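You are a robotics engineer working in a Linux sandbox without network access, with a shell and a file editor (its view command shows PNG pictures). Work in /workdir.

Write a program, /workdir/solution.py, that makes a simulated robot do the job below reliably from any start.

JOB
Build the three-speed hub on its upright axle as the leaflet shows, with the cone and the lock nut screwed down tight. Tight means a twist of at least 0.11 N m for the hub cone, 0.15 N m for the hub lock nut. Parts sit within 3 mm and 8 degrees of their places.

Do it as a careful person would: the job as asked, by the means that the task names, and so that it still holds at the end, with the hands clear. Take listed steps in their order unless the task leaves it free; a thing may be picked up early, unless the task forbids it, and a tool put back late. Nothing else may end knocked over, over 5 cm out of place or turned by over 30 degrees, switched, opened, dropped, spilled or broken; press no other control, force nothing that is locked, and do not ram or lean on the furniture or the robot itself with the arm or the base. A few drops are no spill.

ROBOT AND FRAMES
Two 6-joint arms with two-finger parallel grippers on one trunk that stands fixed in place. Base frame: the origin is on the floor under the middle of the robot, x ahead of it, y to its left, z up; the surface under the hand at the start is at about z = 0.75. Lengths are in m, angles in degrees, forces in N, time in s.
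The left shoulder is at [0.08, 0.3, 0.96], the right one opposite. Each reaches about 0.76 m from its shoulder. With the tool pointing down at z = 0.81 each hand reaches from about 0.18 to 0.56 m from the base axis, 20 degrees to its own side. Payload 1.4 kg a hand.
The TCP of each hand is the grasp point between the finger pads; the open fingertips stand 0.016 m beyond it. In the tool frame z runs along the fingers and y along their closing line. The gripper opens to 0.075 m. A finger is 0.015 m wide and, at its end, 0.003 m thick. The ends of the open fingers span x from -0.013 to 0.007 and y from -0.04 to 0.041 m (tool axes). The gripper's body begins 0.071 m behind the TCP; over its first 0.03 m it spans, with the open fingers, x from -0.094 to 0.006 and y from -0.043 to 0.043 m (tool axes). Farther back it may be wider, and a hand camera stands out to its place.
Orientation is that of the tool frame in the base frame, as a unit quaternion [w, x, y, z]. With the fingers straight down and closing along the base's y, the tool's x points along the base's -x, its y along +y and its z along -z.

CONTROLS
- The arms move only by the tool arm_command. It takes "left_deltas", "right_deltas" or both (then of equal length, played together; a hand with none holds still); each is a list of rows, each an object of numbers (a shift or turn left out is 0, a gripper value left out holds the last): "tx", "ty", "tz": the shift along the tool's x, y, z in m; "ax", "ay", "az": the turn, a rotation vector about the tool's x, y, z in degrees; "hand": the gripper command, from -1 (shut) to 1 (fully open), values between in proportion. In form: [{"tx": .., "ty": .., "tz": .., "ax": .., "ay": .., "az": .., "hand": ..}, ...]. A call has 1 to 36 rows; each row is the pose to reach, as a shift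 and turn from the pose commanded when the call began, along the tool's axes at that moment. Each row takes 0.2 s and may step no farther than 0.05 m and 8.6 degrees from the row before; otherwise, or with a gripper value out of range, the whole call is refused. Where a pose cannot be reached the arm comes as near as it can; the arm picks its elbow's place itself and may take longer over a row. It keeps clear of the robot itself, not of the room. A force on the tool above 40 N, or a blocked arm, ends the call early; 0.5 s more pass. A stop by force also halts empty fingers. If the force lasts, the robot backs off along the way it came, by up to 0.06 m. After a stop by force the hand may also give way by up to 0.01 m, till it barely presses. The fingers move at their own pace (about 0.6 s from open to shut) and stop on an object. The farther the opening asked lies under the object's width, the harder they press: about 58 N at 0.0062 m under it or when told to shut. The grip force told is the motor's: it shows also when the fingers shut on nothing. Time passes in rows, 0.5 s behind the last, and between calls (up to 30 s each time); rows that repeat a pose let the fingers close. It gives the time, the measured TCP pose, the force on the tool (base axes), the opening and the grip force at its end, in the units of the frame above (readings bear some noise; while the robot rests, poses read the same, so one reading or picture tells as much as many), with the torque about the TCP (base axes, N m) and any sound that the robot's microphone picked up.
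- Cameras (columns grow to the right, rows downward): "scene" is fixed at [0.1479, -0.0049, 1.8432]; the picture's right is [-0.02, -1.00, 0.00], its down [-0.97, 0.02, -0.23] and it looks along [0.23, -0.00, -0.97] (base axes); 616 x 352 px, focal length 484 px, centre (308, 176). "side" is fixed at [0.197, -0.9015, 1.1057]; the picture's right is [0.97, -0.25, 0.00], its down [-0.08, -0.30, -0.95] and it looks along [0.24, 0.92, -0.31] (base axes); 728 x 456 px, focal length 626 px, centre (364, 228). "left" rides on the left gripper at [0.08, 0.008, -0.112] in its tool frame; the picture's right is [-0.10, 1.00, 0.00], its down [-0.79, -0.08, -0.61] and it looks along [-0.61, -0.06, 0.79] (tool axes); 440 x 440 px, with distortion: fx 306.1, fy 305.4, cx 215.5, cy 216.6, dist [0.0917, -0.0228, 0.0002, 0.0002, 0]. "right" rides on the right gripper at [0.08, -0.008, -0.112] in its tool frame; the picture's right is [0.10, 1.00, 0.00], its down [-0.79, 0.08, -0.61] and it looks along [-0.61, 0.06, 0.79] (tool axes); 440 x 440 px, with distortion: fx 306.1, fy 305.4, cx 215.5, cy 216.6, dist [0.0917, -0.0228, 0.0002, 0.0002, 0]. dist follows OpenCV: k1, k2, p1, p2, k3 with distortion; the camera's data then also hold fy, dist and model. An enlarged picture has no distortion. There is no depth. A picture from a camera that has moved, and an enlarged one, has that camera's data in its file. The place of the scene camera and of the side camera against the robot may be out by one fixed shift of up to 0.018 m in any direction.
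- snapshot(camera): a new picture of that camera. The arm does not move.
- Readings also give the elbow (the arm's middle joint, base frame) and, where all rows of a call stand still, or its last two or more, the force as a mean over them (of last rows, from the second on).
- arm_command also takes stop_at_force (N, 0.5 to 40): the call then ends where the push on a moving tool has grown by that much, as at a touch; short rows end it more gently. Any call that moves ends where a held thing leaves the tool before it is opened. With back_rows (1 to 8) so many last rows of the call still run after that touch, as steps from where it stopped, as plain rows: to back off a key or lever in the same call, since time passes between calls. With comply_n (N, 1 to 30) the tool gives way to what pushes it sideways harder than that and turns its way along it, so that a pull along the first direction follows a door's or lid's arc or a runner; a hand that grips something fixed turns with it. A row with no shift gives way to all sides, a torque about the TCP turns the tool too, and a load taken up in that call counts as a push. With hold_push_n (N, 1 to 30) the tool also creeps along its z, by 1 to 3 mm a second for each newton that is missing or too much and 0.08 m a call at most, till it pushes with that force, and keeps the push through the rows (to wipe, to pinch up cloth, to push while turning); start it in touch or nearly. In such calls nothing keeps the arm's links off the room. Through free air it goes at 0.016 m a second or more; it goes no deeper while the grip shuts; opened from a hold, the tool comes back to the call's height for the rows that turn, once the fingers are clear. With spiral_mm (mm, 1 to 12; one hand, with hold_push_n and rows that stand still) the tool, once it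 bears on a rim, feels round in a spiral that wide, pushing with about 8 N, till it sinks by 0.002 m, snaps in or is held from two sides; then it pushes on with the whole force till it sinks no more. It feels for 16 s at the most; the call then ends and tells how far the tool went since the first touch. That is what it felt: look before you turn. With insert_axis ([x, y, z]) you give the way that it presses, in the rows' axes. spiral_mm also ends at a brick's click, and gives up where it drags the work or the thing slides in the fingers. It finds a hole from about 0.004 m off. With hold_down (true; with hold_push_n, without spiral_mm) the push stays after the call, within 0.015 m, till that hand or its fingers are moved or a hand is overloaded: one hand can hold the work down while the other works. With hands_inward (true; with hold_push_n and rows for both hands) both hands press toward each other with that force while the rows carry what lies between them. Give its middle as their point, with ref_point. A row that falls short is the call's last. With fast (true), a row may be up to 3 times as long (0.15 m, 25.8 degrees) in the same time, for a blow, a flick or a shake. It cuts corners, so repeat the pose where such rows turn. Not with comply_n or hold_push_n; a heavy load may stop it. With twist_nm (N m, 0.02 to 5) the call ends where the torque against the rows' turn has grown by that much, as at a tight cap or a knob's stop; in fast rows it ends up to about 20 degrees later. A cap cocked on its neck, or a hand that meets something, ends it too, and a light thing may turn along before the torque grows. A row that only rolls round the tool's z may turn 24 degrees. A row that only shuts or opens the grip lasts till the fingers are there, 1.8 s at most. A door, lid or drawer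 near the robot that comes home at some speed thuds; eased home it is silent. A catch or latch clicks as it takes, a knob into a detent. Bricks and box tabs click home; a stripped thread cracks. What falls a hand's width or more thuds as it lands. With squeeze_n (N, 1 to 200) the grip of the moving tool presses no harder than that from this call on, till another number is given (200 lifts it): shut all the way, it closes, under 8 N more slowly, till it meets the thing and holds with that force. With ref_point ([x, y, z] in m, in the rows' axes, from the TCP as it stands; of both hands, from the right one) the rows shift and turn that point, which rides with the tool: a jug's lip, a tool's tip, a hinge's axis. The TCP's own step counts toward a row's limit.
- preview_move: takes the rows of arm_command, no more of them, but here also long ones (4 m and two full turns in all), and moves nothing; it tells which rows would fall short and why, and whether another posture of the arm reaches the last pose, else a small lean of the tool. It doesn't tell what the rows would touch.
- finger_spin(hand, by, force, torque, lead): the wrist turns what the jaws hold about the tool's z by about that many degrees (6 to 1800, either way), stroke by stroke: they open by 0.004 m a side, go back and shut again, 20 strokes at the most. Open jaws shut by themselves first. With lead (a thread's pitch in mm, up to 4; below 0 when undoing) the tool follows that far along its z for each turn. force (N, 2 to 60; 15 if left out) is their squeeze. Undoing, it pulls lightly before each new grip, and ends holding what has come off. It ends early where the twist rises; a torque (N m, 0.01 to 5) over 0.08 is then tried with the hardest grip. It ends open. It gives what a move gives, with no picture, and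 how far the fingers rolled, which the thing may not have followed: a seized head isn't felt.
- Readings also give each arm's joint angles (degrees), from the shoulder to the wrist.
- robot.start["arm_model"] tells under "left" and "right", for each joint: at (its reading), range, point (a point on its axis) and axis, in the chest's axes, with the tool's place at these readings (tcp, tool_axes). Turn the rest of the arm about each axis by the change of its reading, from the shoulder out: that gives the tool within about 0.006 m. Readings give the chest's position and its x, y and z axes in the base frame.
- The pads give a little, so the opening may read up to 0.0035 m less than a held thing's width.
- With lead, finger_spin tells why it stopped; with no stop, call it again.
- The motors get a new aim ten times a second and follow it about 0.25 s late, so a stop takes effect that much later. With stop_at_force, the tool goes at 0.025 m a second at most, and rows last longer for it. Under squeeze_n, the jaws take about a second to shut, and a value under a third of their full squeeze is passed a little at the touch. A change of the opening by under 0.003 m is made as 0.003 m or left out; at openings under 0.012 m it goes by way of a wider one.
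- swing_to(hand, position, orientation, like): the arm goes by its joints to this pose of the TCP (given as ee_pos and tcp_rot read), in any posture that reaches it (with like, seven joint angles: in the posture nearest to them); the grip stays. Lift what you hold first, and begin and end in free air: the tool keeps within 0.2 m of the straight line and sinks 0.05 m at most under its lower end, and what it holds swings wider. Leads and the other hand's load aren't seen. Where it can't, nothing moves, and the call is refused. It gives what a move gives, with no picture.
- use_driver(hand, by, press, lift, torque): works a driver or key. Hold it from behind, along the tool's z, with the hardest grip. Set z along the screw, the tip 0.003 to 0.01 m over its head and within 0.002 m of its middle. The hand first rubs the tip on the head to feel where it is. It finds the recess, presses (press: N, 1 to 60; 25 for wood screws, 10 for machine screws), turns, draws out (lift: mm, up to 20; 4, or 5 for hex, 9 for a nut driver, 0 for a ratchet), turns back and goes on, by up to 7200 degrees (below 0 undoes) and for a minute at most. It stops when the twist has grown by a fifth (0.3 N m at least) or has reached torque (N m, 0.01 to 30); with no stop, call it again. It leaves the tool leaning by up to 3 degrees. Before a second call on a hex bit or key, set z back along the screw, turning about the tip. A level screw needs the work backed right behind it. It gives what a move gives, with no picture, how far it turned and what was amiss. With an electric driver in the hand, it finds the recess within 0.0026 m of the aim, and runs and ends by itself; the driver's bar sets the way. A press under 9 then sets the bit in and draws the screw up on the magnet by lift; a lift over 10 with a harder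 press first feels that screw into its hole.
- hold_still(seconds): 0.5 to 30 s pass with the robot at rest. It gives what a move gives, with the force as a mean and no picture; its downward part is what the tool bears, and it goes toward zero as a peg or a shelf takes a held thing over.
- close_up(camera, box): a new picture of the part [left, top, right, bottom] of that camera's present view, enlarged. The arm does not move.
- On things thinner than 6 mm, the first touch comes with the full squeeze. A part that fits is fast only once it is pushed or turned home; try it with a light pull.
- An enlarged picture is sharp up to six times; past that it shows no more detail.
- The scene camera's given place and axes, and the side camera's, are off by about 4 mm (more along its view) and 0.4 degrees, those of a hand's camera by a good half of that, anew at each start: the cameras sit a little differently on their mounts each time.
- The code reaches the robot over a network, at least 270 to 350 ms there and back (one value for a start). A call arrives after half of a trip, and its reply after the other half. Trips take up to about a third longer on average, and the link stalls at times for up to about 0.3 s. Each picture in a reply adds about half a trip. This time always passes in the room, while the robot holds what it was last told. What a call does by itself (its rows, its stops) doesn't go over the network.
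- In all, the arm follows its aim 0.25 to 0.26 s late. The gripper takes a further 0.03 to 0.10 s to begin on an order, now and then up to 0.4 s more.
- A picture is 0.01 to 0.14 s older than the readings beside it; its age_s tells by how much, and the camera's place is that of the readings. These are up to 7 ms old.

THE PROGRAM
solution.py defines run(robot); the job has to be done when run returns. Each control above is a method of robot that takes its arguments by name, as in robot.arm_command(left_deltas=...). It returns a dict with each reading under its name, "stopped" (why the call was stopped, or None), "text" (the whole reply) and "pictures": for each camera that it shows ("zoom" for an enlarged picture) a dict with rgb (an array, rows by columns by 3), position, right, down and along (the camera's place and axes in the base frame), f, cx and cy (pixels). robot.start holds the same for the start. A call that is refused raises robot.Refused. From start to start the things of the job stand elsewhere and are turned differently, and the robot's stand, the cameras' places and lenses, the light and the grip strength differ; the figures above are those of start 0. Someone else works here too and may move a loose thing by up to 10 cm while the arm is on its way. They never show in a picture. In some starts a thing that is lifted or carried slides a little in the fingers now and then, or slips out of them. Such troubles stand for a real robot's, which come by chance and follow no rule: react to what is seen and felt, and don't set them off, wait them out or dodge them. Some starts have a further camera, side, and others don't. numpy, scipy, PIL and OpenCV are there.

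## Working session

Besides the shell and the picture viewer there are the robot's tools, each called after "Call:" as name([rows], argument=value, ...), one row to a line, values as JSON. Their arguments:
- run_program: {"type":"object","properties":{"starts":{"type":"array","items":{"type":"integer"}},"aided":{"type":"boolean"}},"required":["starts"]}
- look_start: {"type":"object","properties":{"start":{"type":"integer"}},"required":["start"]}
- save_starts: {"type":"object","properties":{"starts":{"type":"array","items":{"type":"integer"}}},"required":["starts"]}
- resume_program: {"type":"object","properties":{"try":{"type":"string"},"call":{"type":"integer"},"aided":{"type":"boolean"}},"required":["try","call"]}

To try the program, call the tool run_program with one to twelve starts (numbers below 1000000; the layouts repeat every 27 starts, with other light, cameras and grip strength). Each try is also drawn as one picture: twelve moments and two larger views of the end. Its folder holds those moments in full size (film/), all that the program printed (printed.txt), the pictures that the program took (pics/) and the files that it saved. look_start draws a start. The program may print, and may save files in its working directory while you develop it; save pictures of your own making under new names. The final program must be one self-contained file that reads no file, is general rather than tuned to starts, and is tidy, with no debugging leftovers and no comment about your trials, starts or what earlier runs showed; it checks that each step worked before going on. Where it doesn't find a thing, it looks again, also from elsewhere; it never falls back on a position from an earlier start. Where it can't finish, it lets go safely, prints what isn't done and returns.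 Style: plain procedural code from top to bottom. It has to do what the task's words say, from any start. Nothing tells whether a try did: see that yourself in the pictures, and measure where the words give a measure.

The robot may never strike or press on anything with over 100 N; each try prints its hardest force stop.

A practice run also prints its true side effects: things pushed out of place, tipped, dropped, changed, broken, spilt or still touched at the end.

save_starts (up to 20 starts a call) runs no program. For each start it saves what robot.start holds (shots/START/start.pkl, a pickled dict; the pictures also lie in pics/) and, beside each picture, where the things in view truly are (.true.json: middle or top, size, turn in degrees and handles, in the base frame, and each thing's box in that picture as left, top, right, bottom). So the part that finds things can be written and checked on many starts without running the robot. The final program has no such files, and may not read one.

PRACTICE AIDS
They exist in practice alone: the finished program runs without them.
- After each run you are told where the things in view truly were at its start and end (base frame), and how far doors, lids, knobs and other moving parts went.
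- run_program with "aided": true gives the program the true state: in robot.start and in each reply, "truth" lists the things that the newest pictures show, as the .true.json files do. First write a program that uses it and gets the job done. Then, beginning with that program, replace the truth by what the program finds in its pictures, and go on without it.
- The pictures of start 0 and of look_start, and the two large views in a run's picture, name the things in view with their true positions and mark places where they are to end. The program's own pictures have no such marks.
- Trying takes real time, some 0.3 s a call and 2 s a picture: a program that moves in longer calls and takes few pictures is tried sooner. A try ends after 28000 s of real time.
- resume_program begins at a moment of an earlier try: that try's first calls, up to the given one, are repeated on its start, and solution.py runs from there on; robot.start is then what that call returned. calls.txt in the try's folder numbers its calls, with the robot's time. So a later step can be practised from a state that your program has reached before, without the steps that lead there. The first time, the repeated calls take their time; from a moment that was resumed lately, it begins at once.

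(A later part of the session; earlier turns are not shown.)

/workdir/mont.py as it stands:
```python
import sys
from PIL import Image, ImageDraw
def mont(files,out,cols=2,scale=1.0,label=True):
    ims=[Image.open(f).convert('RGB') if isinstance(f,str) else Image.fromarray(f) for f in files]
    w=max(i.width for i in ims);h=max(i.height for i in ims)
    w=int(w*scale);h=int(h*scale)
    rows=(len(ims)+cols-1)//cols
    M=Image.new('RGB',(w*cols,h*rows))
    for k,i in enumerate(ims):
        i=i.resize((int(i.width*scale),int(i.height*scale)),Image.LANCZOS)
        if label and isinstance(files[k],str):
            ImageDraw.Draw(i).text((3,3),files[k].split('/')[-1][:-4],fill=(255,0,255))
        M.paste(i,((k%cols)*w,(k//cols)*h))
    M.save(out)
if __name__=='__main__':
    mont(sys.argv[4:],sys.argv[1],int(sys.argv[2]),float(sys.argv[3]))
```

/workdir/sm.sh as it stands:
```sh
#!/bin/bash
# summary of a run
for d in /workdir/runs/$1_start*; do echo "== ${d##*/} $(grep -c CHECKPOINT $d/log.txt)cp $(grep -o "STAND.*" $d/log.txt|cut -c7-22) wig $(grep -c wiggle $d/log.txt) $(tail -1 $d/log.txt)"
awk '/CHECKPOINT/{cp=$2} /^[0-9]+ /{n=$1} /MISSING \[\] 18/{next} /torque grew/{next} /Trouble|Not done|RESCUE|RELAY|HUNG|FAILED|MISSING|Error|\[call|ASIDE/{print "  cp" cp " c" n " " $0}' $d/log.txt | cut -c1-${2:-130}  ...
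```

Call:
run_program(starts=[300,301,302,303,304,305,306,307,315,319,321,322])

```text
start 300: the program ran to its end; ended at 2282 s after 1399 calls; force stops 0; side effects: none; picture: runs/042_start300/film.png
truly, at the start (base frame, m): large hub ball cage middle [0.273, 0.064, 0.753], turned -124.0 degrees; sprocket driver middle [0.434, 0.222, 0.762], turned 80.0 degrees; brass ball ring middle [0.243, 0.17, 0.756], turned 8.0 degrees; red clutch spring middle [0.217, -0.157, 0.754], turned -70.0 degrees; sliding clutch middle [0.469, 0.143, 0.754], turned -139.0 degrees; planet carrier middle [0.342, 0.139, 0.764], turned 25.0 degrees; toothed gear ring middle [0.404, -0.136, 0.771], turned 154.0 degrees; pawl plate middle [0.391, -0.458, 0.759], turned -138.0 degrees; hub shell middle [0.579, -0.448, 0.792], turned 82.0 degrees; small hub ball cage middle [0.398, -0.28, 0.753], turned -48.0 degrees; green axle spacer middle [0.431, -0.206, 0.754], turned 147.0 degrees; planet gear middle [0.529, 0.313, 0.756], turned 124.0 degrees; planet gear middle [0.457, -0.003, 0.756], turned 13.0 degrees; planet gear middle [0.309, -0.127, 0.756], turned 168.0 degrees; blue pawl middle [0.464, -0.09, 0.755], turned 19.0 degrees; blue pawl middle [0.524, -0.2, 0.755], turned 0.0 degrees
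truly, at the end (base frame, m): large hub ball cage middle [0.395, -0.055, 0.782], turned 171.0 degrees; sprocket driver middle [0.395, -0.055, 0.793], turned 73.0 degrees; brass ball ring middle [0.395, -0.055, 0.795], turned 80.0 degrees; red clutch spring middle [0.395, -0.055, 0.81], turned 34.0 degrees; sliding clutch middle [0.395, -0.055, 0.819], turned 157.0 degrees; planet carrier middle [0.395, -0.055, 0.836], turned 37.0 degrees; toothed gear ring middle [0.395, -0.055, 0.822], turned 130.0 degrees; hub shell middle [0.395, -0.055, 0.835], turned 109.0 degrees; small hub ball cage middle [0.395, -0.055, 0.876], turned -41.0 degrees; green axle spacer middle [0.396, -0.055, 0.895], turned 143.0 degrees; planet gear middle [0.409, -0.053, 0.837], turned -122.0 degrees; planet gear middle [0.389, -0.068, 0.837], turned 172.0 degrees; blue pawl middle [0.378, -0.053, 0.855], turned 157.0 degrees; blue pawl middle [0.411, -0.057, 0.855], turned -26.0 degrees; hub cone middle [0.395, -0.055, 0.886], turned -2.0 degrees; hub lock nut middle [0.395, -0.055, 0.903], turned 87.0 degrees

start 301: the program ran to its end; ended at 2391 s after 1494 calls; force stops 0; side effects: none; picture: runs/042_start301/film.png
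truly, at the start (base frame, m): large hub ball cage middle [0.521, -0.019, 0.753], turned -146.0 degrees; sprocket driver middle [0.281, 0.369, 0.762], turned 65.0 degrees; brass ball ring middle [0.4, 0.411, 0.756], turned -141.0 degrees; red clutch spring middle [0.483, 0.205, 0.754], turned -54.0 degrees; sliding clutch middle [0.53, 0.081, 0.754], turned 172.0 degrees; planet carrier middle [0.514, 0.31, 0.764], turned 1.0 degrees; toothed gear ring middle [0.45, -0.027, 0.771], turned -49.0 degrees; pawl plate middle [0.562, 0.217, 0.759], turned 24.0 degrees; hub shell middle [0.371, -0.248, 0.792], turned -91.0 degrees; small hub ball cage middle [0.384, 0.039, 0.753], turned 85.0 degrees; green axle spacer middle [0.305, 0.021, 0.754], turned -109.0 degrees; planet gear middle [0.294, 0.25, 0.756], turned -77.0 degrees; planet gear middle [0.391, -0.098, 0.756], turned -163.0 degrees; planet gear middle [0.269, 0.303, 0.756], turned 144.0 degrees; blue pawl middle [0.365, 0.172, 0.755], turned -48.0 degrees; blue pawl middle [0.341, 0.206, 0.755], turned -46.0 degrees
truly, at the end (base frame, m): large hub ball cage middle [0.445, 0.095, 0.782], turned 159.0 degrees; sprocket driver middle [0.445, 0.095, 0.793], turned -13.0 degrees; brass ball ring middle [0.446, 0.095, 0.795], turned -173.0 degrees; red clutch spring middle [0.445, 0.095, 0.81], turned -45.0 degrees; sliding clutch middle [0.445, 0.095, 0.819], turned 156.0 degrees; planet carrier middle [0.445, 0.095, 0.836], turned 80.0 degrees; toothed gear ring middle [0.445, 0.095, 0.822], turned -23.0 degrees; pawl plate middle [0.445, 0.095, 0.851], turned -161.0 degrees; hub shell middle [0.445, 0.095, 0.835], turned -75.0 degrees; small hub ball cage middle [0.445, 0.095, 0.876], turned 60.0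 degrees; green axle spacer middle [0.445, 0.095, 0.895], turned -54.0 degrees; planet gear middle [0.431, 0.097, 0.837], turned -22.0 degrees; planet gear middle [0.45, 0.082, 0.837], turned -84.0 degrees; planet gear middle [0.454, 0.106, 0.837], turned -62.0 degrees; blue pawl middle [0.457, 0.105, 0.855], turned 25.0 degrees; blue pawl middle [0.432, 0.085, 0.855], turned -161.0 degrees

start 302: the program ran to its end; ended at 2188 s after 1393 calls; force stops 0; side effects: none; picture: runs/042_start302/film.png
truly, at the start (base frame, m): large hub ball cage middle [0.405, 0.231, 0.753], turned -96.0 degrees; sprocket driver middle [0.502, 0.363, 0.762], turned 25.0 degrees; brass ball ring middle [0.482, 0.191, 0.756], turned 41.0 degrees; red clutch spring middle [0.592, 0.257, 0.754], turned 117.0 degrees; sliding clutch middle [0.575, 0.034, 0.754], turned -119.0 degrees; planet carrier middle [0.523, -0.051, 0.764], turned -104.0 degrees; toothed gear ring middle [0.324, -0.133, 0.771], turned 124.0 degrees; pawl plate middle [0.345, 0.074, 0.759], turned -72.0 degrees; hub shell middle [0.52, -0.176, 0.792], turned 174.0 degrees; small hub ball cage middle [0.363, -0.059, 0.753], turned 41.0 degrees; green axle spacer middle [0.596, -0.04, 0.754], turned 46.0 degrees; planet gear middle [0.623, 0.068, 0.756], turned -171.0 degrees; planet gear middle [0.661, 0.023, 0.756], turned 0.0 degrees; planet gear middle [0.57, 0.144, 0.756], turned 85.0 degrees; blue pawl middle [0.41, 0.144, 0.755], turned -39.0 degrees; blue pawl middle [0.387, 0.009, 0.755], turned -158.0 degrees
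truly, at the end (base frame, m): sprocket driver middle [0.495, 0.095, 0.793], turned 0.0 degrees; brass ball ring middle [0.495, 0.095, 0.795], turned 35.0 degrees; red clutch spring middle [0.495, 0.095, 0.81], turned 96.0 degrees; sliding clutch middle [0.495, 0.095, 0.819], turned 172.0 degrees; planet carrier middle [0.495, 0.095, 0.836], turned -36.0 degrees; toothed gear ring middle [0.495, 0.095, 0.822], turned 167.0 degrees; pawl plate middle [0.496, 0.095, 0.851], turned -156.0 degrees; hub shell middle [0.495, 0.095, 0.835], turned -171.0 degrees; small hub ball cage middle [0.495, 0.095, 0.876], turned 76.0 degrees; green axle spacer middle [0.495, 0.096, 0.895], turned 44.0 degrees; planet gear middle [0.501, 0.082, 0.837], turned -9.0 degrees; planet gear middle [0.504, 0.107, 0.837], turned -171.0 degrees; planet gear middle [0.481, 0.096, 0.837], turned 106.0 degrees; blue pawl middle [0.483, 0.084, 0.855], turned -155.0 degrees; blue pawl middle [0.507, 0.106, 0.855], turned 25.0 degrees; hub cone middle [0.495, 0.095, 0.886], turned 32.0 degrees

start 303: the program ran to its end; ended at 2258 s after 1341 calls; force stops 0; side effects: none; picture: runs/042_start303/film.png
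truly, at the start (base frame, m): large hub ball cage middle [0.432, 0.305, 0.753], turned -77.0 degrees; sprocket driver middle [0.313, 0.014, 0.762], turned 10.0 degrees; brass ball ring middle [0.366, 0.253, 0.756], turned 87.0 degrees; red clutch spring middle [0.284, 0.392, 0.754], turned 100.0 degrees; sliding clutch middle [0.286, 0.185, 0.754], turned 147.0 degrees; planet carrier middle [0.32, 0.108, 0.764], turned 111.0 degrees; toothed gear ring middle [0.411, -0.172, 0.771], turned -1.0 degrees; pawl plate middle [0.402, -0.332, 0.759], turned 14.0 degrees; hub shell middle [0.519, -0.002, 0.792], turned -135.0 degrees; small hub ball cage middle [0.348, -0.259, 0.753], turned 180.0 degrees; green axle spacer middle [0.567, -0.221, 0.754], turned -161.0 degrees; planet gear middle [0.403, -0.067, 0.756], turned -25.0 degrees; planet gear middle [0.443, 0.14, 0.756], turned 110.0 degrees; blue pawl middle [0.408, -0.117, 0.755], turned -121.0 degrees; blue pawl middle [0.486, -0.425, 0.755], turned 84.0 degrees; hub cone middle [0.512, -0.229, 0.755], turned -158.0 degrees
truly, at the end (base frame, m): large hub ball cage middle [0.445, -0.005, 0.782], turned -92.0 degrees; sprocket driver middle [0.445, -0.005, 0.793], turned 38.0 degrees; brass ball ring middle [0.445, -0.005, 0.795], turned 79.0 degrees; red clutch spring middle [0.445, -0.005, 0.81], turned 19.0 degrees; sliding clutch middle [0.445, -0.005, 0.819], turned 86.0 degrees; planet carrier middle [0.445, -0.005, 0.836], turned -169.0 degrees; toothed gear ring middle [0.445, -0.005, 0.822], turned -12.0 degrees; pawl plate middle [0.445, -0.005, 0.851], turned -170.0 degrees; hub shell middle [0.445, -0.005, 0.835], turned -178.0 degrees; small hub ball cage middle [0.445, -0.005, 0.876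], turned -175.0 degrees; green axle spacer middle [0.446, -0.005, 0.895], turned -154.0 degrees; planet gear middle [0.456, 0.004, 0.837], turned 158.0 degrees; planet gear middle [0.448, -0.019, 0.837], turned 156.0 degrees; blue pawl middle [0.46, 0.002, 0.855], turned 12.0 degrees; blue pawl middle [0.431, -0.013, 0.855], turned -170.0 degrees; hub cone middle [0.445, -0.005, 0.886], turned -151.0 degrees

start 304: the program ran to its end; ended at 2232 s after 1432 calls; force stops 0; side effects: none; picture: runs/042_start304/film.png
truly, at the start (base frame, m): large hub ball cage middle [0.317, 0.298, 0.753], turned -156.0 degrees; sprocket driver middle [0.458, 0.384, 0.762], turned -66.0 degrees; brass ball ring middle [0.567, 0.473, 0.756], turned -64.0 degrees; red clutch spring middle [0.322, -0.029, 0.754], turned 101.0 degrees; sliding clutch middle [0.264, 0.24, 0.754], turned 172.0 degrees; planet carrier middle [0.58, -0.114, 0.764], turned -118.0 degrees; toothed gear ring middle [0.296, 0.158, 0.771], turned 171.0 degrees; pawl plate middle [0.454, -0.21, 0.759], turned -100.0 degrees; hub shell middle [0.544, -0.288, 0.792], turned -13.0 degrees; small hub ball cage middle [0.48, -0.143, 0.753], turned -62.0 degrees; green axle spacer middle [0.359, -0.072, 0.754], turned 95.0 degrees; planet gear middle [0.378, 0.172, 0.756], turned 145.0 degrees; planet gear middle [0.495, 0.281, 0.756], turned 62.0 degrees; planet gear middle [0.478, 0.018, 0.756], turned 112.0 degrees; blue pawl middle [0.388, 0.012, 0.755], turned -121.0 degrees; blue pawl middle [0.508, 0.008, 0.755], turned -170.0 degrees
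truly, at the end (base frame, m): large hub ball cage middle [0.445, 0.095, 0.782], turned -115.0 degrees; sprocket driver middle [0.445, 0.095, 0.793], turned -85.0 degrees; brass ball ring middle [0.444, 0.095, 0.795], turned -126.0 degrees; red clutch spring middle [0.445, 0.095, 0.81], turned 147.0 degrees; sliding clutch middle [0.445, 0.095, 0.819], turned -77.0 degrees; planet carrier middle [0.445, 0.095, 0.836], turned -41.0 degrees; toothed gear ring middle [0.445, 0.095, 0.822], turned -138.0 degrees; pawl plate middle [0.445, 0.095, 0.851], turned -162.0 degrees; hub shell middle [0.445, 0.095, 0.835], turned 12.0 degrees; small hub ball cage middle [0.445, 0.095, 0.876], turned -58.0 degrees; green axle spacer middle [0.445, 0.095, 0.895], turned 136.0 degrees; planet gear middle [0.431, 0.097, 0.837], turned 148.0 degrees; planet gear middle [0.454, 0.106, 0.837], turned -61.0 degrees; planet gear middle [0.449, 0.081, 0.837], turned 152.0 degrees; blue pawl middle [0.432, 0.085, 0.855], turned -161.0 degrees; blue pawl middle [0.458, 0.104, 0.855], turned 18.0 degrees

start 305: the program ran to its end; ended at 2519 s after 1590 calls; force stops 0; side effects: none; picture: runs/042_start305/film.png
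truly, at the start (base frame, m): large hub ball cage middle [0.398, 0.29, 0.753], turned 15.0 degrees; sprocket driver middle [0.295, 0.244, 0.762], turned 154.0 degrees; brass ball ring middle [0.269, 0.117, 0.756], turned 135.0 degrees; red clutch spring middle [0.514, 0.246, 0.754], turned 58.0 degrees; sliding clutch middle [0.385, -0.106, 0.754], turned -173.0 degrees; planet carrier middle [0.419, 0.024, 0.764], turned -100.0 degrees; toothed gear ring middle [0.292, -0.303, 0.771], turned 115.0 degrees; pawl plate middle [0.448, -0.423, 0.759], turned 180.0 degrees; hub shell middle [0.282, -0.455, 0.792], turned 66.0 degrees; small hub ball cage middle [0.406, -0.478, 0.753], turned -14.0 degrees; green axle spacer middle [0.574, -0.02, 0.754], turned -73.0 degrees; planet gear middle [0.579, 0.075, 0.756], turned 115.0 degrees; planet gear middle [0.542, 0.045, 0.756], turned -105.0 degrees; planet gear middle [0.486, 0.135, 0.756], turned 86.0 degrees; blue pawl middle [0.554, 0.171, 0.755], turned -49.0 degrees; blue pawl middle [0.493, -0.27, 0.755], turned -2.0 degrees
truly, at the end (base frame, m): large hub ball cage middle [0.445, -0.055, 0.782], turned -10.0 degrees; sprocket driver middle [0.445, -0.055, 0.793], turned -171.0 degrees; brass ball ring middle [0.444, -0.055, 0.795], turned 147.0 degrees; red clutch spring middle [0.445, -0.055, 0.81], turned 40.0 degrees; sliding clutch middle [0.445, -0.055, 0.819], turned 141.0 degrees; planet carrier middle [0.445, -0.055, 0.836], turned -114.0 degrees; toothed gear ring middle [0.445, -0.055, 0.822], turned -173.0 degrees; hub shell middle [0.445, -0.055, 0.835], turned 109.0 degrees; small hub ball cage middle [0.445, -0.055, 0.876], turned 28.0 degrees; green axle spacer middle [0.445, -0.056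, 0.895], turned -114.0 degrees; planet gear middle [0.458, -0.061, 0.837], turned -68.0 degrees; planet gear middle [0.433, -0.064, 0.837], turned -41.0 degrees; planet gear middle [0.443, -0.041, 0.837], turned 24.0 degrees; blue pawl middle [0.43, -0.062, 0.855], turned -175.0 degrees; hub cone middle [0.445, -0.055, 0.886], turned 54.0 degrees; hub lock nut middle [0.445, -0.055, 0.903], turned -29.0 degrees

start 306: the program ran to its end; ended at 2086 s after 1288 calls; force stops 1, the hardest at 40 N; side effects: none; picture: runs/042_start306/film.png
truly, at the start (base frame, m): large hub ball cage middle [0.533, 0.025, 0.753], turned 101.0 degrees; sprocket driver middle [0.51, 0.401, 0.762], turned -131.0 degrees; brass ball ring middle [0.383, 0.272, 0.756], turned -62.0 degrees; red clutch spring middle [0.398, -0.043, 0.754], turned 31.0 degrees; sliding clutch middle [0.485, 0.09, 0.754], turned -29.0 degrees; toothed gear ring middle [0.32, -0.048, 0.771], turned 115.0 degrees; pawl plate middle [0.511, -0.134, 0.759], turned -27.0 degrees; hub shell middle [0.576, -0.421, 0.792], turned 62.0 degrees; small hub ball cage middle [0.344, -0.263, 0.753], turned 4.0 degrees; green axle spacer middle [0.366, -0.331, 0.754], turned -35.0 degrees; planet gear middle [0.414, 0.098, 0.756], turned -60.0 degrees; planet gear middle [0.603, 0.222, 0.756], turned 173.0 degrees; planet gear middle [0.541, 0.204, 0.756], turned 42.0 degrees; blue pawl middle [0.423, -0.271, 0.755], turned -125.0 degrees; blue pawl middle [0.466, -0.078, 0.755], turned -94.0 degrees; hub cone middle [0.376, -0.142, 0.755], turned -69.0 degrees
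truly, at the end (base frame, m): large hub ball cage middle [0.445, -0.005, 0.782], turned 121.0 degrees; sprocket driver middle [0.445, -0.005, 0.793], turned -165.0 degrees; brass ball ring middle [0.445, -0.005, 0.795], turned -72.0 degrees; red clutch spring middle [0.445, -0.005, 0.81], turned 10.0 degrees; sliding clutch middle [0.445, -0.005, 0.819], turned -59.0 degrees; toothed gear ring middle [0.444, -0.005, 0.822], turned 82.0 degrees; pawl plate middle [0.445, -0.006, 0.851], turned -168.0 degrees; hub shell middle [0.445, -0.005, 0.835], turned 95.0 degrees; small hub ball cage middle [0.445, -0.005, 0.876], turned -21.0 degrees; green axle spacer middle [0.446, -0.005, 0.895], turned -9.0 degrees; planet gear middle [0.431, -0.002, 0.837], turned -50.0 degrees; planet gear middle [0.455, 0.004, 0.837], turned 50.0 degrees; planet gear middle [0.448, -0.019, 0.837], turned 159.0 degrees; blue pawl middle [0.459, 0.002, 0.855], turned 13.0 degrees; blue pawl middle [0.431, -0.014, 0.855], turned -167.0 degrees; hub cone middle [0.445, -0.005, 0.886], turned -87.0 degrees

start 307: the program ran to its end; ended at 2355 s after 1416 calls; force stops 0; side effects: none; picture: runs/042_start307/film.png
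truly, at the start (base frame, m): large hub ball cage middle [0.371, -0.053, 0.753], turned -68.0 degrees; sprocket driver middle [0.428, 0.392, 0.762], turned -82.0 degrees; brass ball ring middle [0.414, 0.264, 0.756], turned 134.0 degrees; red clutch spring middle [0.387, 0.127, 0.754], turned 57.0 degrees; sliding clutch middle [0.335, 0.336, 0.754], turned 147.0 degrees; planet carrier middle [0.265, 0.177, 0.764], turned -46.0 degrees; toothed gear ring middle [0.3, -0.011, 0.771], turned -78.0 degrees; pawl plate middle [0.546, -0.047, 0.759], turned -135.0 degrees; hub shell middle [0.371, -0.374, 0.792], turned 172.0 degrees; small hub ball cage middle [0.44, 0.061, 0.753], turned 2.0 degrees; green axle spacer middle [0.393, -0.16, 0.754], turned 78.0 degrees; planet gear middle [0.536, 0.057, 0.756], turned 104.0 degrees; planet gear middle [0.446, 0.102, 0.756], turned 29.0 degrees; blue pawl middle [0.276, -0.19, 0.755], turned -5.0 degrees; blue pawl middle [0.365, -0.221, 0.755], turned 89.0 degrees; hub cone middle [0.521, -0.163, 0.755], turned -41.0 degrees
truly, at the end (base frame, m): large hub ball cage middle [0.445, -0.005, 0.782], turned -89.0 degrees; sprocket driver middle [0.445, -0.005, 0.793], turned -119.0 degrees; brass ball ring middle [0.445, -0.005, 0.795], turned 129.0 degrees; red clutch spring middle [0.445, -0.005, 0.81], turned 73.0 degrees; sliding clutch middle [0.445, -0.005, 0.819], turned 116.0 degrees; planet carrier middle [0.445, -0.005, 0.836], turned 7.0 degrees; toothed gear ring middle [0.445, -0.005, 0.822], turned -36.0 degrees; pawl plate middle [0.446, -0.005, 0.851], turned 7.0 degrees; hub shell middle [0.445, -0.005, 0.835], turned -148.0 degrees; small hub ball cage middle [0.445, -0.005, 0.876], turned 75.0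 degrees; green axle spacer middle [0.446, -0.005, 0.895], turned 75.0 degrees; planet gear middle [0.458, -0.011, 0.837], turned -81.0 degrees; planet gear middle [0.444, 0.009, 0.837], turned -25.0 degrees; planet gear middle [0.434, -0.013, 0.837], turned 82.0 degrees; blue pawl middle [0.431, -0.012, 0.855], turned -171.0 degrees; blue pawl middle [0.46, 0.002, 0.855], turned 10.0 degrees

start 315: the program ran to its end; ended at 2624 s after 1666 calls; force stops 0; side effects: none; picture: runs/042_start315/film.png
truly, at the start (base frame, m): large hub ball cage middle [0.608, 0.103, 0.753], turned 44.0 degrees; sprocket driver middle [0.575, 0.323, 0.762], turned -20.0 degrees; brass ball ring middle [0.463, 0.412, 0.756], turned -146.0 degrees; red clutch spring middle [0.344, 0.193, 0.754], turned -179.0 degrees; sliding clutch middle [0.494, 0.241, 0.754], turned 46.0 degrees; planet carrier middle [0.685, 0.387, 0.764], turned 128.0 degrees; toothed gear ring middle [0.409, 0.137, 0.771], turned 145.0 degrees; pawl plate middle [0.387, 0.275, 0.759], turned -159.0 degrees; hub shell middle [0.433, -0.222, 0.792], turned 77.0 degrees; small hub ball cage middle [0.525, -0.029, 0.753], turned 9.0 degrees; green axle spacer middle [0.599, -0.21, 0.754], turned 161.0 degrees; planet gear middle [0.618, 0.253, 0.756], turned -144.0 degrees; planet gear middle [0.448, 0.077, 0.756], turned 84.0 degrees; blue pawl middle [0.563, -0.051, 0.755], turned -60.0 degrees; blue pawl middle [0.435, -0.06, 0.755], turned -65.0 degrees; hub cone middle [0.526, 0.167, 0.755], turned -84.0 degrees
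truly, at the end (base frame, m): large hub ball cage middle [0.495, 0.095, 0.782], turned 21.0 degrees; sprocket driver middle [0.495, 0.095, 0.793], turned -40.0 degrees; brass ball ring middle [0.495, 0.095, 0.795], turned -180.0 degrees; red clutch spring middle [0.495, 0.095, 0.81], turned -160.0 degrees; sliding clutch middle [0.495, 0.095, 0.819], turned 45.0 degrees; planet carrier middle [0.495, 0.095, 0.836], turned 147.0 degrees; toothed gear ring middle [0.495, 0.095, 0.822], turned 152.0 degrees; pawl plate middle [0.495, 0.094, 0.851], turned 27.0 degrees; hub shell middle [0.495, 0.095, 0.835], turned 108.0 degrees; small hub ball cage middle [0.495, 0.095, 0.876], turned 24.0 degrees; green axle spacer middle [0.495, 0.095, 0.895], turned -176.0 degrees; planet gear middle [0.509, 0.094, 0.837], turned 30.0 degrees; planet gear middle [0.488, 0.108, 0.837], turned 16.0 degrees; blue pawl middle [0.483, 0.083, 0.855], turned -157.0 degrees; blue pawl middle [0.506, 0.106, 0.855], turned 31.0 degrees; hub cone middle [0.495, 0.095, 0.886], turned -10.0 degrees

start 319: the program ran to its end; ended at 2315 s after 1491 calls; force stops 0; side effects: none; picture: runs/042_start319/film.png
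truly, at the start (base frame, m): large hub ball cage middle [0.43, -0.136, 0.753], turned 38.0 degrees; sprocket driver middle [0.306, 0.203, 0.762], turned 38.0 degrees; brass ball ring middle [0.458, 0.25, 0.756], turned -106.0 degrees; red clutch spring middle [0.375, -0.137, 0.754], turned 144.0 degrees; sliding clutch middle [0.505, -0.057, 0.754], turned 61.0 degrees; planet carrier middle [0.343, 0.364, 0.764], turned -44.0 degrees; toothed gear ring middle [0.54, -0.348, 0.771], turned 29.0 degrees; pawl plate middle [0.395, 0.155, 0.759], turned 165.0 degrees; hub shell middle [0.561, -0.447, 0.792], turned 52.0 degrees; small hub ball cage middle [0.519, -0.199, 0.753], turned -120.0 degrees; green axle spacer middle [0.472, -0.372, 0.754], turned 133.0 degrees; planet gear middle [0.505, -0.106, 0.756], turned 180.0 degrees; planet gear middle [0.241, 0.046, 0.756], turned -52.0 degrees; planet gear middle [0.429, 0.1, 0.756], turned -96.0 degrees; blue pawl middle [0.277, -0.001, 0.755], turned 4.0 degrees; blue pawl middle [0.497, 0.018, 0.755], turned 139.0 degrees
truly, at the end (base frame, m): large hub ball cage middle [0.445, -0.055, 0.782], turned -12.0 degrees; sprocket driver middle [0.445, -0.055, 0.793], turned 77.0 degrees; brass ball ring middle [0.446, -0.055, 0.795], turned -120.0 degrees; red clutch spring middle [0.445, -0.055, 0.81], turned 140.0 degrees; sliding clutch middle [0.445, -0.055, 0.819], turned 152.0 degrees; planet carrier middle [0.445, -0.055, 0.836], turned -31.0 degrees; pawl plate middle [0.445, -0.056, 0.851], turned -31.0 degrees; hub shell middle [0.445, -0.055, 0.835], turned 86.0 degrees; small hub ball cage middle [0.445, -0.055, 0.876], turned -120.0 degrees; green axle spacer middle [0.445, -0.056, 0.895],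 turned 152.0 degrees; planet gear middle [0.452, -0.043, 0.837], turned 23.0 degrees; planet gear middle [0.43, -0.056, 0.837], turned 37.0 degrees; planet gear middle [0.452, -0.068, 0.837], turned -29.0 degrees; blue pawl middle [0.429, -0.052, 0.855], turned 148.0 degrees; blue pawl middle [0.46, -0.059, 0.855], turned -27.0 degrees; hub cone middle [0.445, -0.055, 0.886], turned 26.0 degrees

start 321: the program ran to its end; ended at 2201 s after 1403 calls; force stops 0; side effects: none; picture: runs/042_start321/film.png
truly, at the start (base frame, m): large hub ball cage middle [0.511, 0.121, 0.753], turned 101.0 degrees; sprocket driver middle [0.433, 0.319, 0.762], turned -176.0 degrees; brass ball ring middle [0.501, 0.416, 0.756], turned -12.0 degrees; red clutch spring middle [0.314, 0.116, 0.754], turned 154.0 degrees; sliding clutch middle [0.295, 0.356, 0.754], turned -32.0 degrees; planet carrier middle [0.428, 0.06, 0.764], turned 156.0 degrees; toothed gear ring middle [0.483, -0.288, 0.771], turned -52.0 degrees; pawl plate middle [0.602, 0.085, 0.759], turned 91.0 degrees; hub shell middle [0.669, -0.277, 0.792], turned 64.0 degrees; small hub ball cage middle [0.354, -0.019, 0.753], turned -115.0 degrees; green axle spacer middle [0.506, -0.057, 0.754], turned -100.0 degrees; planet gear middle [0.367, 0.279, 0.756], turned -80.0 degrees; planet gear middle [0.573, 0.326, 0.756], turned -120.0 degrees; blue pawl middle [0.54, 0.062, 0.755], turned 155.0 degrees; blue pawl middle [0.372, 0.035, 0.755], turned 170.0 degrees; hub cone middle [0.361, -0.138, 0.755], turned 69.0 degrees
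truly, at the end (base frame, m): large hub ball cage middle [0.495, 0.045, 0.782], turned 171.0 degrees; sprocket driver middle [0.495, 0.045, 0.793], turned 161.0 degrees; red clutch spring middle [0.495, 0.045, 0.81], turned 124.0 degrees; sliding clutch middle [0.495, 0.045, 0.819], turned -171.0 degrees; planet carrier middle [0.495, 0.045, 0.836], turned -148.0 degrees; toothed gear ring middle [0.494, 0.045, 0.822], turned -22.0 degrees; hub shell middle [0.494, 0.045, 0.835], turned 94.0 degrees; small hub ball cage middle [0.495, 0.045, 0.876], turned -84.0 degrees; green axle spacer middle [0.495, 0.045, 0.895], turned -111.0 degrees; planet gear middle [0.481, 0.044, 0.837], turned -76.0 degrees; planet gear middle [0.502, 0.057, 0.837], turned 116.0 degrees; planet gear middle [0.502, 0.033, 0.837], turned -1.0 degrees; blue pawl middle [0.511, 0.042, 0.855], turned -28.0 degrees; hub cone middle [0.495, 0.045, 0.886], turned 109.0 degrees; hub lock nut middle [0.495, 0.045, 0.903], turned -139.0 degrees

start 322: the program ran to its end; ended at 3030 s after 1849 calls; force stops 0; side effects: none; picture: runs/042_start322/film.png
truly, at the start (base frame, m): large hub ball cage middle [0.359, -0.037, 0.753], turned -5.0 degrees; sprocket driver middle [0.663, 0.341, 0.762], turned 62.0 degrees; brass ball ring middle [0.464, 0.321, 0.756], turned 3.0 degrees; red clutch spring middle [0.36, 0.224, 0.754], turned 28.0 degrees; sliding clutch middle [0.491, -0.063, 0.754], turned -88.0 degrees; planet carrier middle [0.493, 0.097, 0.764], turned 178.0 degrees; toothed gear ring middle [0.511, -0.173, 0.771], turned 29.0 degrees; pawl plate middle [0.619, -0.008, 0.759], turned 54.0 degrees; hub shell middle [0.504, -0.336, 0.792], turned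 -54.0 degrees; small hub ball cage middle [0.576, -0.198, 0.753], turned 159.0 degrees; green axle spacer middle [0.487, 0.022, 0.754], turned 75.0 degrees; planet gear middle [0.694, 0.121, 0.756], turned -159.0 degrees; planet gear middle [0.361, 0.052, 0.756], turned -135.0 degrees; planet gear middle [0.388, 0.018, 0.756], turned -67.0 degrees; blue pawl middle [0.391, -0.201, 0.755], turned 90.0 degrees; blue pawl middle [0.397, -0.228, 0.755], turned 106.0 degrees
truly, at the end (base frame, m): large hub ball cage middle [0.545, -0.005, 0.782], turned -24.0 degrees; sprocket driver middle [0.545, -0.005, 0.793], turned 28.0 degrees; brass ball ring middle [0.545, -0.005, 0.795], turned -20.0 degrees; red clutch spring middle [0.546, -0.005, 0.81], turned 14.0 degrees; toothed gear ring middle [0.546, -0.005, 0.822], turned 49.0 degrees; pawl plate middle [0.546, -0.005, 0.851], turned -166.0 degrees; hub shell middle [0.545, -0.005, 0.835], turned -13.0 degrees; small hub ball cage middle [0.545, -0.005, 0.876], turned 171.0 degrees; green axle spacer middle [0.545, -0.005, 0.896], turned 61.0 degrees; planet gear middle [0.549, -0.019, 0.837], turned -52.0 degrees; planet gear middle [0.556, 0.005, 0.837], turned 120.0 degrees; planet gear middle [0.532, 0.0, 0.837], turned -126.0 degrees; blue pawl middle [0.532, -0.014, 0.855], turned -165.0 degrees; blue pawl middle [0.559, 0.004, 0.855], turned 15.0 degrees; hub cone middle [0.545, -0.005, 0.886], turned -99.0 degrees; hub lock nut middle [0.623, -0.079, 0.759], turned 52.0 degrees
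```

```bash
cd /workdir; ./sm.sh 042 170 22; for d in runs/042_*; do echo $d $(tail -2 $d/log.txt | head -1); done
```

```text
== 042_start300 19cp [389.04 -60.02] wig 2 calls 1399 wall 2206 in calls 1865 cpu 185
  cp3 c288 288 395 RELAY red spring right -10 30 4.0 [400. 59.98] inf
  cp11 c765 765 1123 RELAY blue pawl right 20 270 4.0 [423.68 76.31] inf
  cp12 c844 844 1242 RELAY blue pawl right 10 180 4.0 [423.68 83.66] inf
== 042_start301 19cp [441. 89.96] wig 2 calls 1494 wall 2427 in calls 2082 cpu 188
  cp11 c753 753 1092 RELAY blue pawl left 20 270 4.0 [414.98 -51.38] inf
  cp12 c859 859 1250 RELAY blue pawl left 20 270 4.0 [416.32 -46.36] inf
  cp14 c1085 Trouble: the small ball cage is not on the hub.
  cp14 c1099 1099 1613 HUNG small ball cage 2.08
== 042_start302 19cp [488.46 95.96] wig 8 calls 1393 wall 2277 in calls 1919 cpu 191
  cp12 c817 817 1149 RELAY blue pawl left 25 270 4.0 [354.98 37.31] inf
== 042_start303 19cp [449. -12.41] wig 8 calls 1341 wall 2368 in calls 2023 cpu 189
== 042_start304 19cp [441.57 88.97] wig 4 calls 1432 wall 2280 in calls 1929 cpu 195
  cp2 c303 Trouble: the brass ball ring does not sit right in the fingers.
  cp2 c322 Trouble: the brass ball ring is not where it lay.
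== 042_start305 19cp [447.24 -52.3] wig 3 calls 1590 wall 2519 in calls 2146 cpu 212
  cp0 c114 Trouble: the large ball cage is not where it lay.
  cp2 c318 Trouble: the brass ball ring does not sit right in the fingers.
  cp11 c948 948 1377 RELAY blue pawl right 20 270 4.0 [325.02 6.35] inf
  cp12 c1036 1036 1515 RELAY blue pawl left 20 270 4.0 [314.98 6.35] inf
== 042_start306 19cp [441.97 -19.24] wig 3 calls 1288 wall 2171 in calls 1837 cpu 176
  cp1 c211    [call 216 arm_command] stopped=stopped in row 2 (left hand): the force on the tool passed its limit at 40 N (the readings are from after the stop); the comm
  cp4 c346 Trouble: the sliding clutch is not where it lay.
== 042_start307 19cp [441.78 -5.95] wig 15 calls 1416 wall 2526 in calls 2156 cpu 204
  cp8 c625 Trouble: the planet gear is not where it lay.
  cp12 c862 862 1300 RELAY blue pawl right 20 0 4.0 [316.32 -2.27] inf
  cp14 c1064 1064 1621 HUNG small ball cage 2.06
== 042_start315 19cp [488.59 108.3] wig 12 calls 1666 wall 2857 in calls 2457 cpu 241
  cp0 c120 120 166 RESCUE lock nut left 10 300 2.5 5.4
  cp0 c120 Trouble: the left arm has no clear way.
  cp0 c123 123 175 RESCUE lock nut left -20 60 2.5 5.4
  cp0 c135    [call 136 arm_command] stopped=None ['left hand out of reach, approached as far as the arm can: row 18 (row 18: joint 4 at its end (1 is at the shoulder); s
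  cp0 c225 Trouble: the large ball cage can't be lined up.
  cp10 c870    [call 871 arm_command] stopped=stopped in row 4 (left hand): the held thing left the tool; the commanded pose is now the measured one ['stopped in row 4 (l
  cp10 c870 Trouble: the pawl plate slipped out of the fingers.
  cp12 c1013 1013 1488 RELAY blue pawl right 30 0 4.0 [376.32 11.98] inf
  cp13 c1137    [call 1139 arm_command] stopped=stopped in row 3 (right hand): the held thing left the tool; the commanded pose is now the measured one ['stopped in row 3
  cp13 c1137 Trouble: the hub shell slipped out of the fingers.
== 042_start319 19cp [439.91 -58.2] wig 5 calls 1491 wall 2362 in calls 2010 cpu 191
  cp0 c113 113 160 RESCUE sliding clutch right 10 180 4.0 0
  cp12 c895 895 1256 RELAY blue pawl left 20 180 4.0 [345.02 43.15] inf
== 042_start321 19cp [492.36 48.95] wig 10 calls 1403 wall 2342 in calls 1983 cpu 194
  cp0 c113 113 160 RESCUE blue pawl left -10 180 4.0 5.4
== 042_start322 18cp [546.78 -13.97] wig 16 calls 1849 wall 2958 in calls 2519 cpu 281
  cp0 c123 123 184 RESCUE pawl plate right 50 0 4.0 0
  cp17 c1510    [call 1511 arm_command] stopped=None ['heard: thud']
  cp17 c1529 Trouble: the fingers missed the lock nut.
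  cp17 c1544 Trouble: the lock nut is not on the hub.
  cp17 c1760 Trouble: no lock nut is to be seen.
     x10
  cp17 c1847 Not done: lock nut.
runs/042_start300 The hub is built and screwed tight.
runs/042_start301 The hub is built and screwed tight.
runs/042_start302 The hub is built and screwed tight.
runs/042_start303 The hub is built and screwed tight.
runs/042_start304 The hub is built and screwed tight.
runs/042_start305 The hub is built and screwed tight.
runs/042_start306 The hub is built and screwed tight.
runs/042_start307 The hub is built and screwed tight.
runs/042_start315 The hub is built and screwed tight.
runs/042_start319 The hub is built and screwed tight.
runs/042_start321 The hub is built and screwed tight.
runs/042_start322 Not done: lock nut.
```

```bash
cd /workdir; cat sh.sh; . ./sh.sh; show 042_start322 1470 1550 210; echo ------; show 042_start306 190 230 210
```

```text
show () 
{ 
    awk -v a=$2 -v b=$3 '/^[0-9]+ /{n=$1} n>=a&&n<=b' runs/$1/log.txt | grep -v " steer " | cut -c1-${4:-170}
}
1471 2378 hand right lock nut 0.8 [0.2 0.07 -0.04 -0.13 0.08 -0.25]
1473 2378 measure [-0.1 -0. 0. 0.1 0. 0.2 -0.1 1.7 0.2 -0.6 -0.4 -0.6] [0.82 0.63 0.82 0.51]
1473 2378 line up [0.23 0.38 -5.1 -0.28 -0.36 -0.]
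1479 2390 measure [-0.2 -0.1 0.1 -0.1 0. -0. 0.3 2. 0.3 -0.7 -0.6 -0.5] [0.82 0.6 0.71 0.59]
1479 2390 line up [-1.12 -0.35 -1.17 0.07 -0. 0.]
1482 2394 measure [0. 0. -0. 0. -0. 0. 0.2 2.1 0.4 -0.6 -0.5 -0.5] [0.82 0.48 0.71 0.57]
1482 2394 line up [-0.3 -0.27 -0.06 0.06 0.01 0.]
1487 2401 lower 155.9 [-0.4 -0. 162. 1.] [0.5 0.1 160.3 3.] [0.5 0.3 160.4 3.6] [0.7 0.2 160.3 5.1] [0.4 0.5 159.8 5.7]
1488 2404 wiggle 1 [0.11 0.36] 159.93 [-2.6, -0.2, 3.7]
1489 2407 wiggle 2 [0.14 0.3] 160.13 [2.1, 1.1, 5.2]
1490 2410 wiggle 3 [-1.26 0.68] 154.54 [4.1, 2.8, 2.6]
1490 2410 lower 155.9
1491 2411 lower 148.2 [0.9 -0.7 154.1 5.3]
1497 2420 anchor right stand 0.74 [0.22 -0.62 -0.27 0.03 0.07 -0.04]
1498 2420 hub lock nut [0.03 -0.07 154.17 0.13 -38.82] [-0.72 -0.54 -0.41] [0.76 0.57]
1499 2420 hub lock nut [-0.12 -0.39 154.32 0.46 -39.13] [0.08 0.19 -0.31] [0.89 0.55]
1499 2420 swing right 45 -19.59 80.41
1504 2431 hub lock nut [0.29 -0.28 152.4 0.16 -38.89] [0.02 1.1 -1.53] [0.85 0.38]
1509 2440 grip 16.1 28.1 [-0.03, 0.09, 0.04]
1510 2442 stroke -40.85 [-0.03, 0.03, -0.06] [7.0, 7.0, 2.1] 16.1 [2.28 -2.09 4.22 0.14 -0.27 0.04] None
   [call 1511 arm_command] stopped=None ['heard: thud']
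1512 2444 hub lock nut [-0.26 0.2 150.82 1.82 -107.22] [3.89 -0.44 -1.29] [0.26 0.72]
1514 2450 grip 9.2 34.8 [0.0, 0.01, 0.03]
1518 2457 grip 9.2 34.9 [0.04, -0.11, 0.0]
1525 2469 grip 9.2 34.4 [0.04, 0.03, 0.01]
1529 2476 grip 9.2 34.9 [0.08, 0.04, 0.1]
Trouble: the fingers missed the lock nut.
1531 2479 adrift right False [-1.79 1.47 -6.42 -0.18 0.68 0.15]
1537 2489 anchor right stand 0.75 [-0.36 0.33 -0.27 -0.06 0.08 0.02]
1540 2494 anchor left stand 0.73 [-0.67 -0.18 -0.54 -0.03 0. -0.06]
1541 2494 hub lock nut [-0.3 -0.37 150. 1.59 -68.2] [-0.15 0.03 -0.29] [0.25 0.64]
1542 2494 hub lock nut [0.1 -0.18 150.11 1.32 -77.98] [-0.04 0.07 -0.09] [0.2 0.58]
1543 2494 hub lock nut [-0.02 0.11 147.96 0.5 -57.77] [-0.15 0.11 -0.1] [0.26 0.62]
1544 2494 hub lock nut [0.05 0.05 147.66 0.23 -64.99] [-0.15 0.05 -0.28] [0.24 0.66]
Trouble: the lock nut is not on the hub.
------
190 280 measure [-0.1 0.1 0. 0.1 0.1 0.1 -0.5 1.3 1.1 -0.4 0.7 0.1] [0.61 0.73 0.55 0.75]
190 280 line up [4.81 -4.79 -16.47 -0.74 -1.42 0.01]
193 284 measure [0.1 -0. -0. -0. -0. -0. -0.5 1.8 0.7 -0.7 0.5 -0.1] [0.61 0.78 0.57 0.79]
193 284 line up [-0.94 -1.35 0.69 -0.17 -0.02 0.]
196 288 measure [-0. 0. -0. 0. 0. -0. -0.5 1.7 0.7 -0.6 0.6 -0.2] [0.62 0.81 0.56 0.79]
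196 288 line up [-1.02 -0.46 -0.27 -0.19 -0.06 0.]
200 293 lower 155.9 [-0.4 -0.2 161.3 0.2] [0.4 1. 157.8 -2.9] [-0.2 -0.7 157.5 -0.3] [-0.4 -0.8 155.3 0.1]
202 297 lower 99.3 [-0.9 1. 119.7 0.3] [-0.4 -0.1 99.5 1.1]
204 297 measure [-0.1 0. 0.1 -0.1 -0.1 -0.1 -0.8 1.6 0.7 -0.8 0.4 0.5] [0.6 0.59 0.61 0.85]
204 297 line up [0.06 0.47 -4.02 -0.08 0.04 -0.]
208 303 measure [0. 0. -0. 0. 0. 0.1 -0.4 1.9 0.8 -0.7 0.5 0.4] [0.6 0.6 0.62 0.85]
208 303 line up [-0.56 0.02 0.04 -0.06 0.12 -0.]
211 307 lower 87.3 [-0.4 1.3 91.6 0.3] [-0.2 0.5 88.2 0.3] [0.2 -0.1 86.9 0.5]
   [call 216 arm_command] stopped=stopped in row 2 (left hand): the force on the tool passed its limit at 40 N (the readings are from after the stop); the commanded pose is now the measured one []
218 316 adrift left True [-1. 1.65 -4.65 0.27 0.21 0.08]
222 323 anchor left stand 0.82 [-0.38 1.55 -1.23 0.17 0.09 0.01]
223 323 hub sprocket driver [0.42 0.15 29.68 0.09 -0.01] [-0.73 0.67 0.21] [0.68 0.82]
224 323 hub sprocket driver [0.35 -0.5 29.71 0.08 0.09] [-0.24 0.22 0.14] [0.67 0.83]
CHECKPOINT 2 call 224 t 322.7
224 323 WAY brass ball ring left 50 350 4.0 -19.9 1.48
227 330 look left brass ball ring 0.63 [1.7 -0.24 0.33 0.19 -0.34 -0.]
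```

View /workdir/runs/042_start322/film.png

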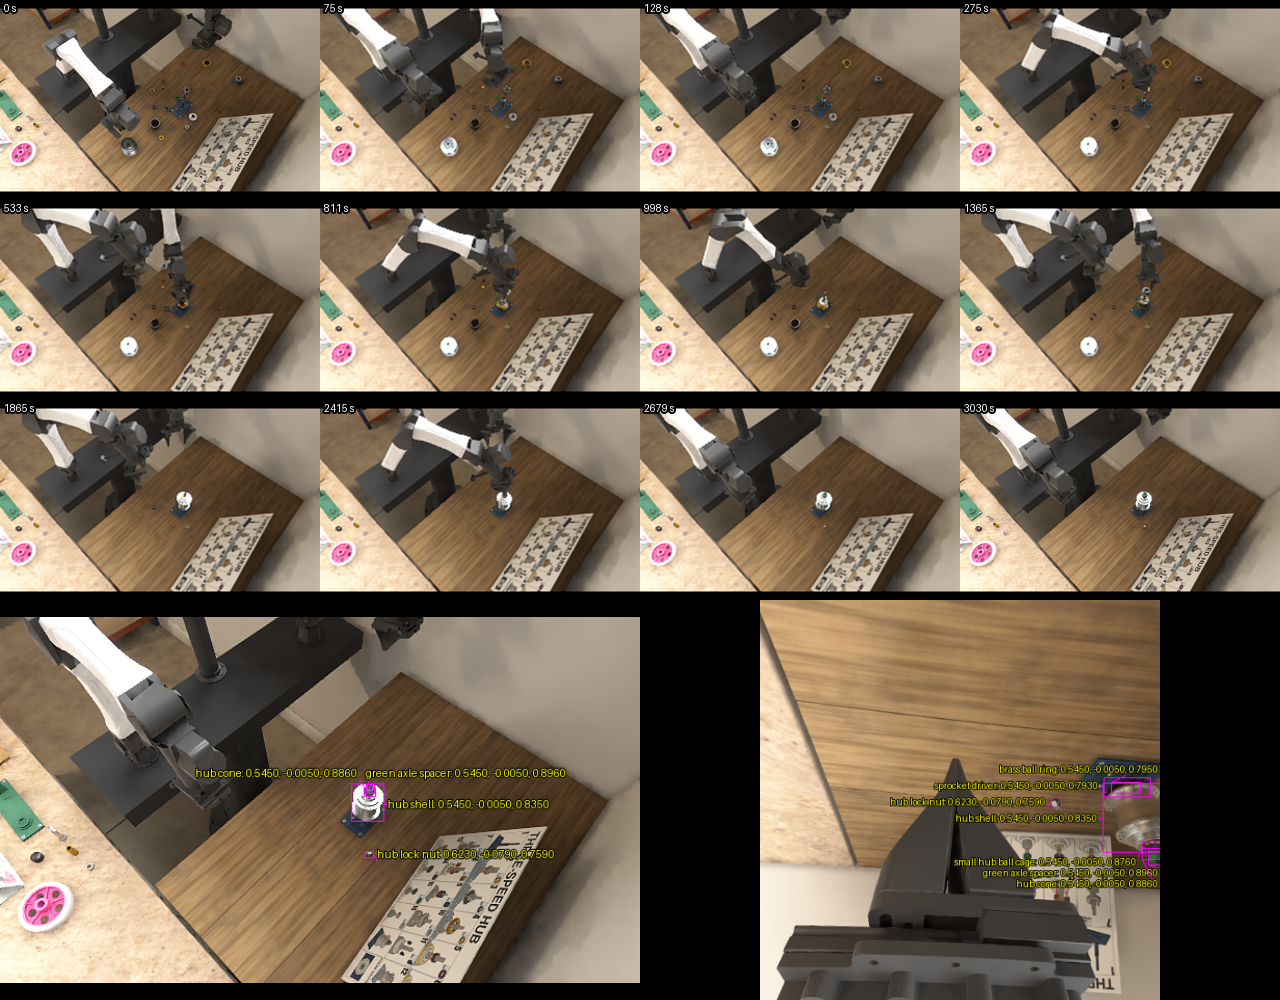

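```bash
cd /workdir; awk -v a=1498 -v b=1515 '/^[0-9]+ /{n=$1} n>=a&&n<=b' runs/042_start322/log.txt | cut -c1-220; sed -n '1503,1514p' runs/042_start322/calls.txt | cut -c1-260; ls runs/042_start322/n15[01]*; python3 mont.py m.png 4 1 runs/042_start322/n1498_hub.jpg runs/042_start322/n1499_hub.jpg runs/042_start322/n1504_hub.jpg runs/042_start322/n1512_hub.jpg
```

```text
1498 2420 hub lock nut [0.03 -0.07 154.17 0.13 -38.82] [-0.72 -0.54 -0.41] [0.76 0.57]
1499 2420 hub lock nut [-0.12 -0.39 154.32 0.46 -39.13] [0.08 0.19 -0.31] [0.89 0.55]
1499 2420 swing right 45 -19.59 80.41
1504 2431 hub lock nut [0.29 -0.28 152.4 0.16 -38.89] [0.02 1.1 -1.53] [0.85 0.38]
1505 2433 steer [1.7 0.6 -7.] [-0.2 -0.5 -0.3] [-0.2 -0.5 -0.3 0. -0. 0.2]
1508 2438 steer [-0.2 0.8 4.9] [0.6 -0.3 0.8] [0.6 -0.3 0.8 0.1 -0.4 -0.2]
1509 2440 grip 16.1 28.1 [-0.03, 0.09, 0.04]
1510 2442 stroke -40.85 [-0.03, 0.03, -0.06] [7.0, 7.0, 2.1] 16.1 [2.28 -2.09 4.22 0.14 -0.27 0.04] None
   [call 1511 arm_command] stopped=None ['heard: thud']
1512 2444 hub lock nut [-0.26 0.2 150.82 1.82 -107.22] [3.89 -0.44 -1.29] [0.26 0.72]
1513 2447 steer [0.2 -0.8 0.1] [0.2 -0.8 0.1 0.2 -0.1 0.1]
1514 2450 grip 9.2 34.8 [0.0, 0.01, 0.03]
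1503 2431.2 s arm_command
1504 2431.6 s close_up
1505 2433.2 s arm_command
1506 2434.6 s arm_command
1507 2436.5 s arm_command
1508 2437.8 s arm_command
1509 2439.9 s arm_command
1510 2442.4 s arm_command
1511 2443.9 s arm_command
1512 2444.3 s close_up
1513 2447.4 s arm_command
1514 2450.2 s arm_command
runs/042_start322/n1504_hub.jpg
runs/042_start322/n1512_hub.jpg
```

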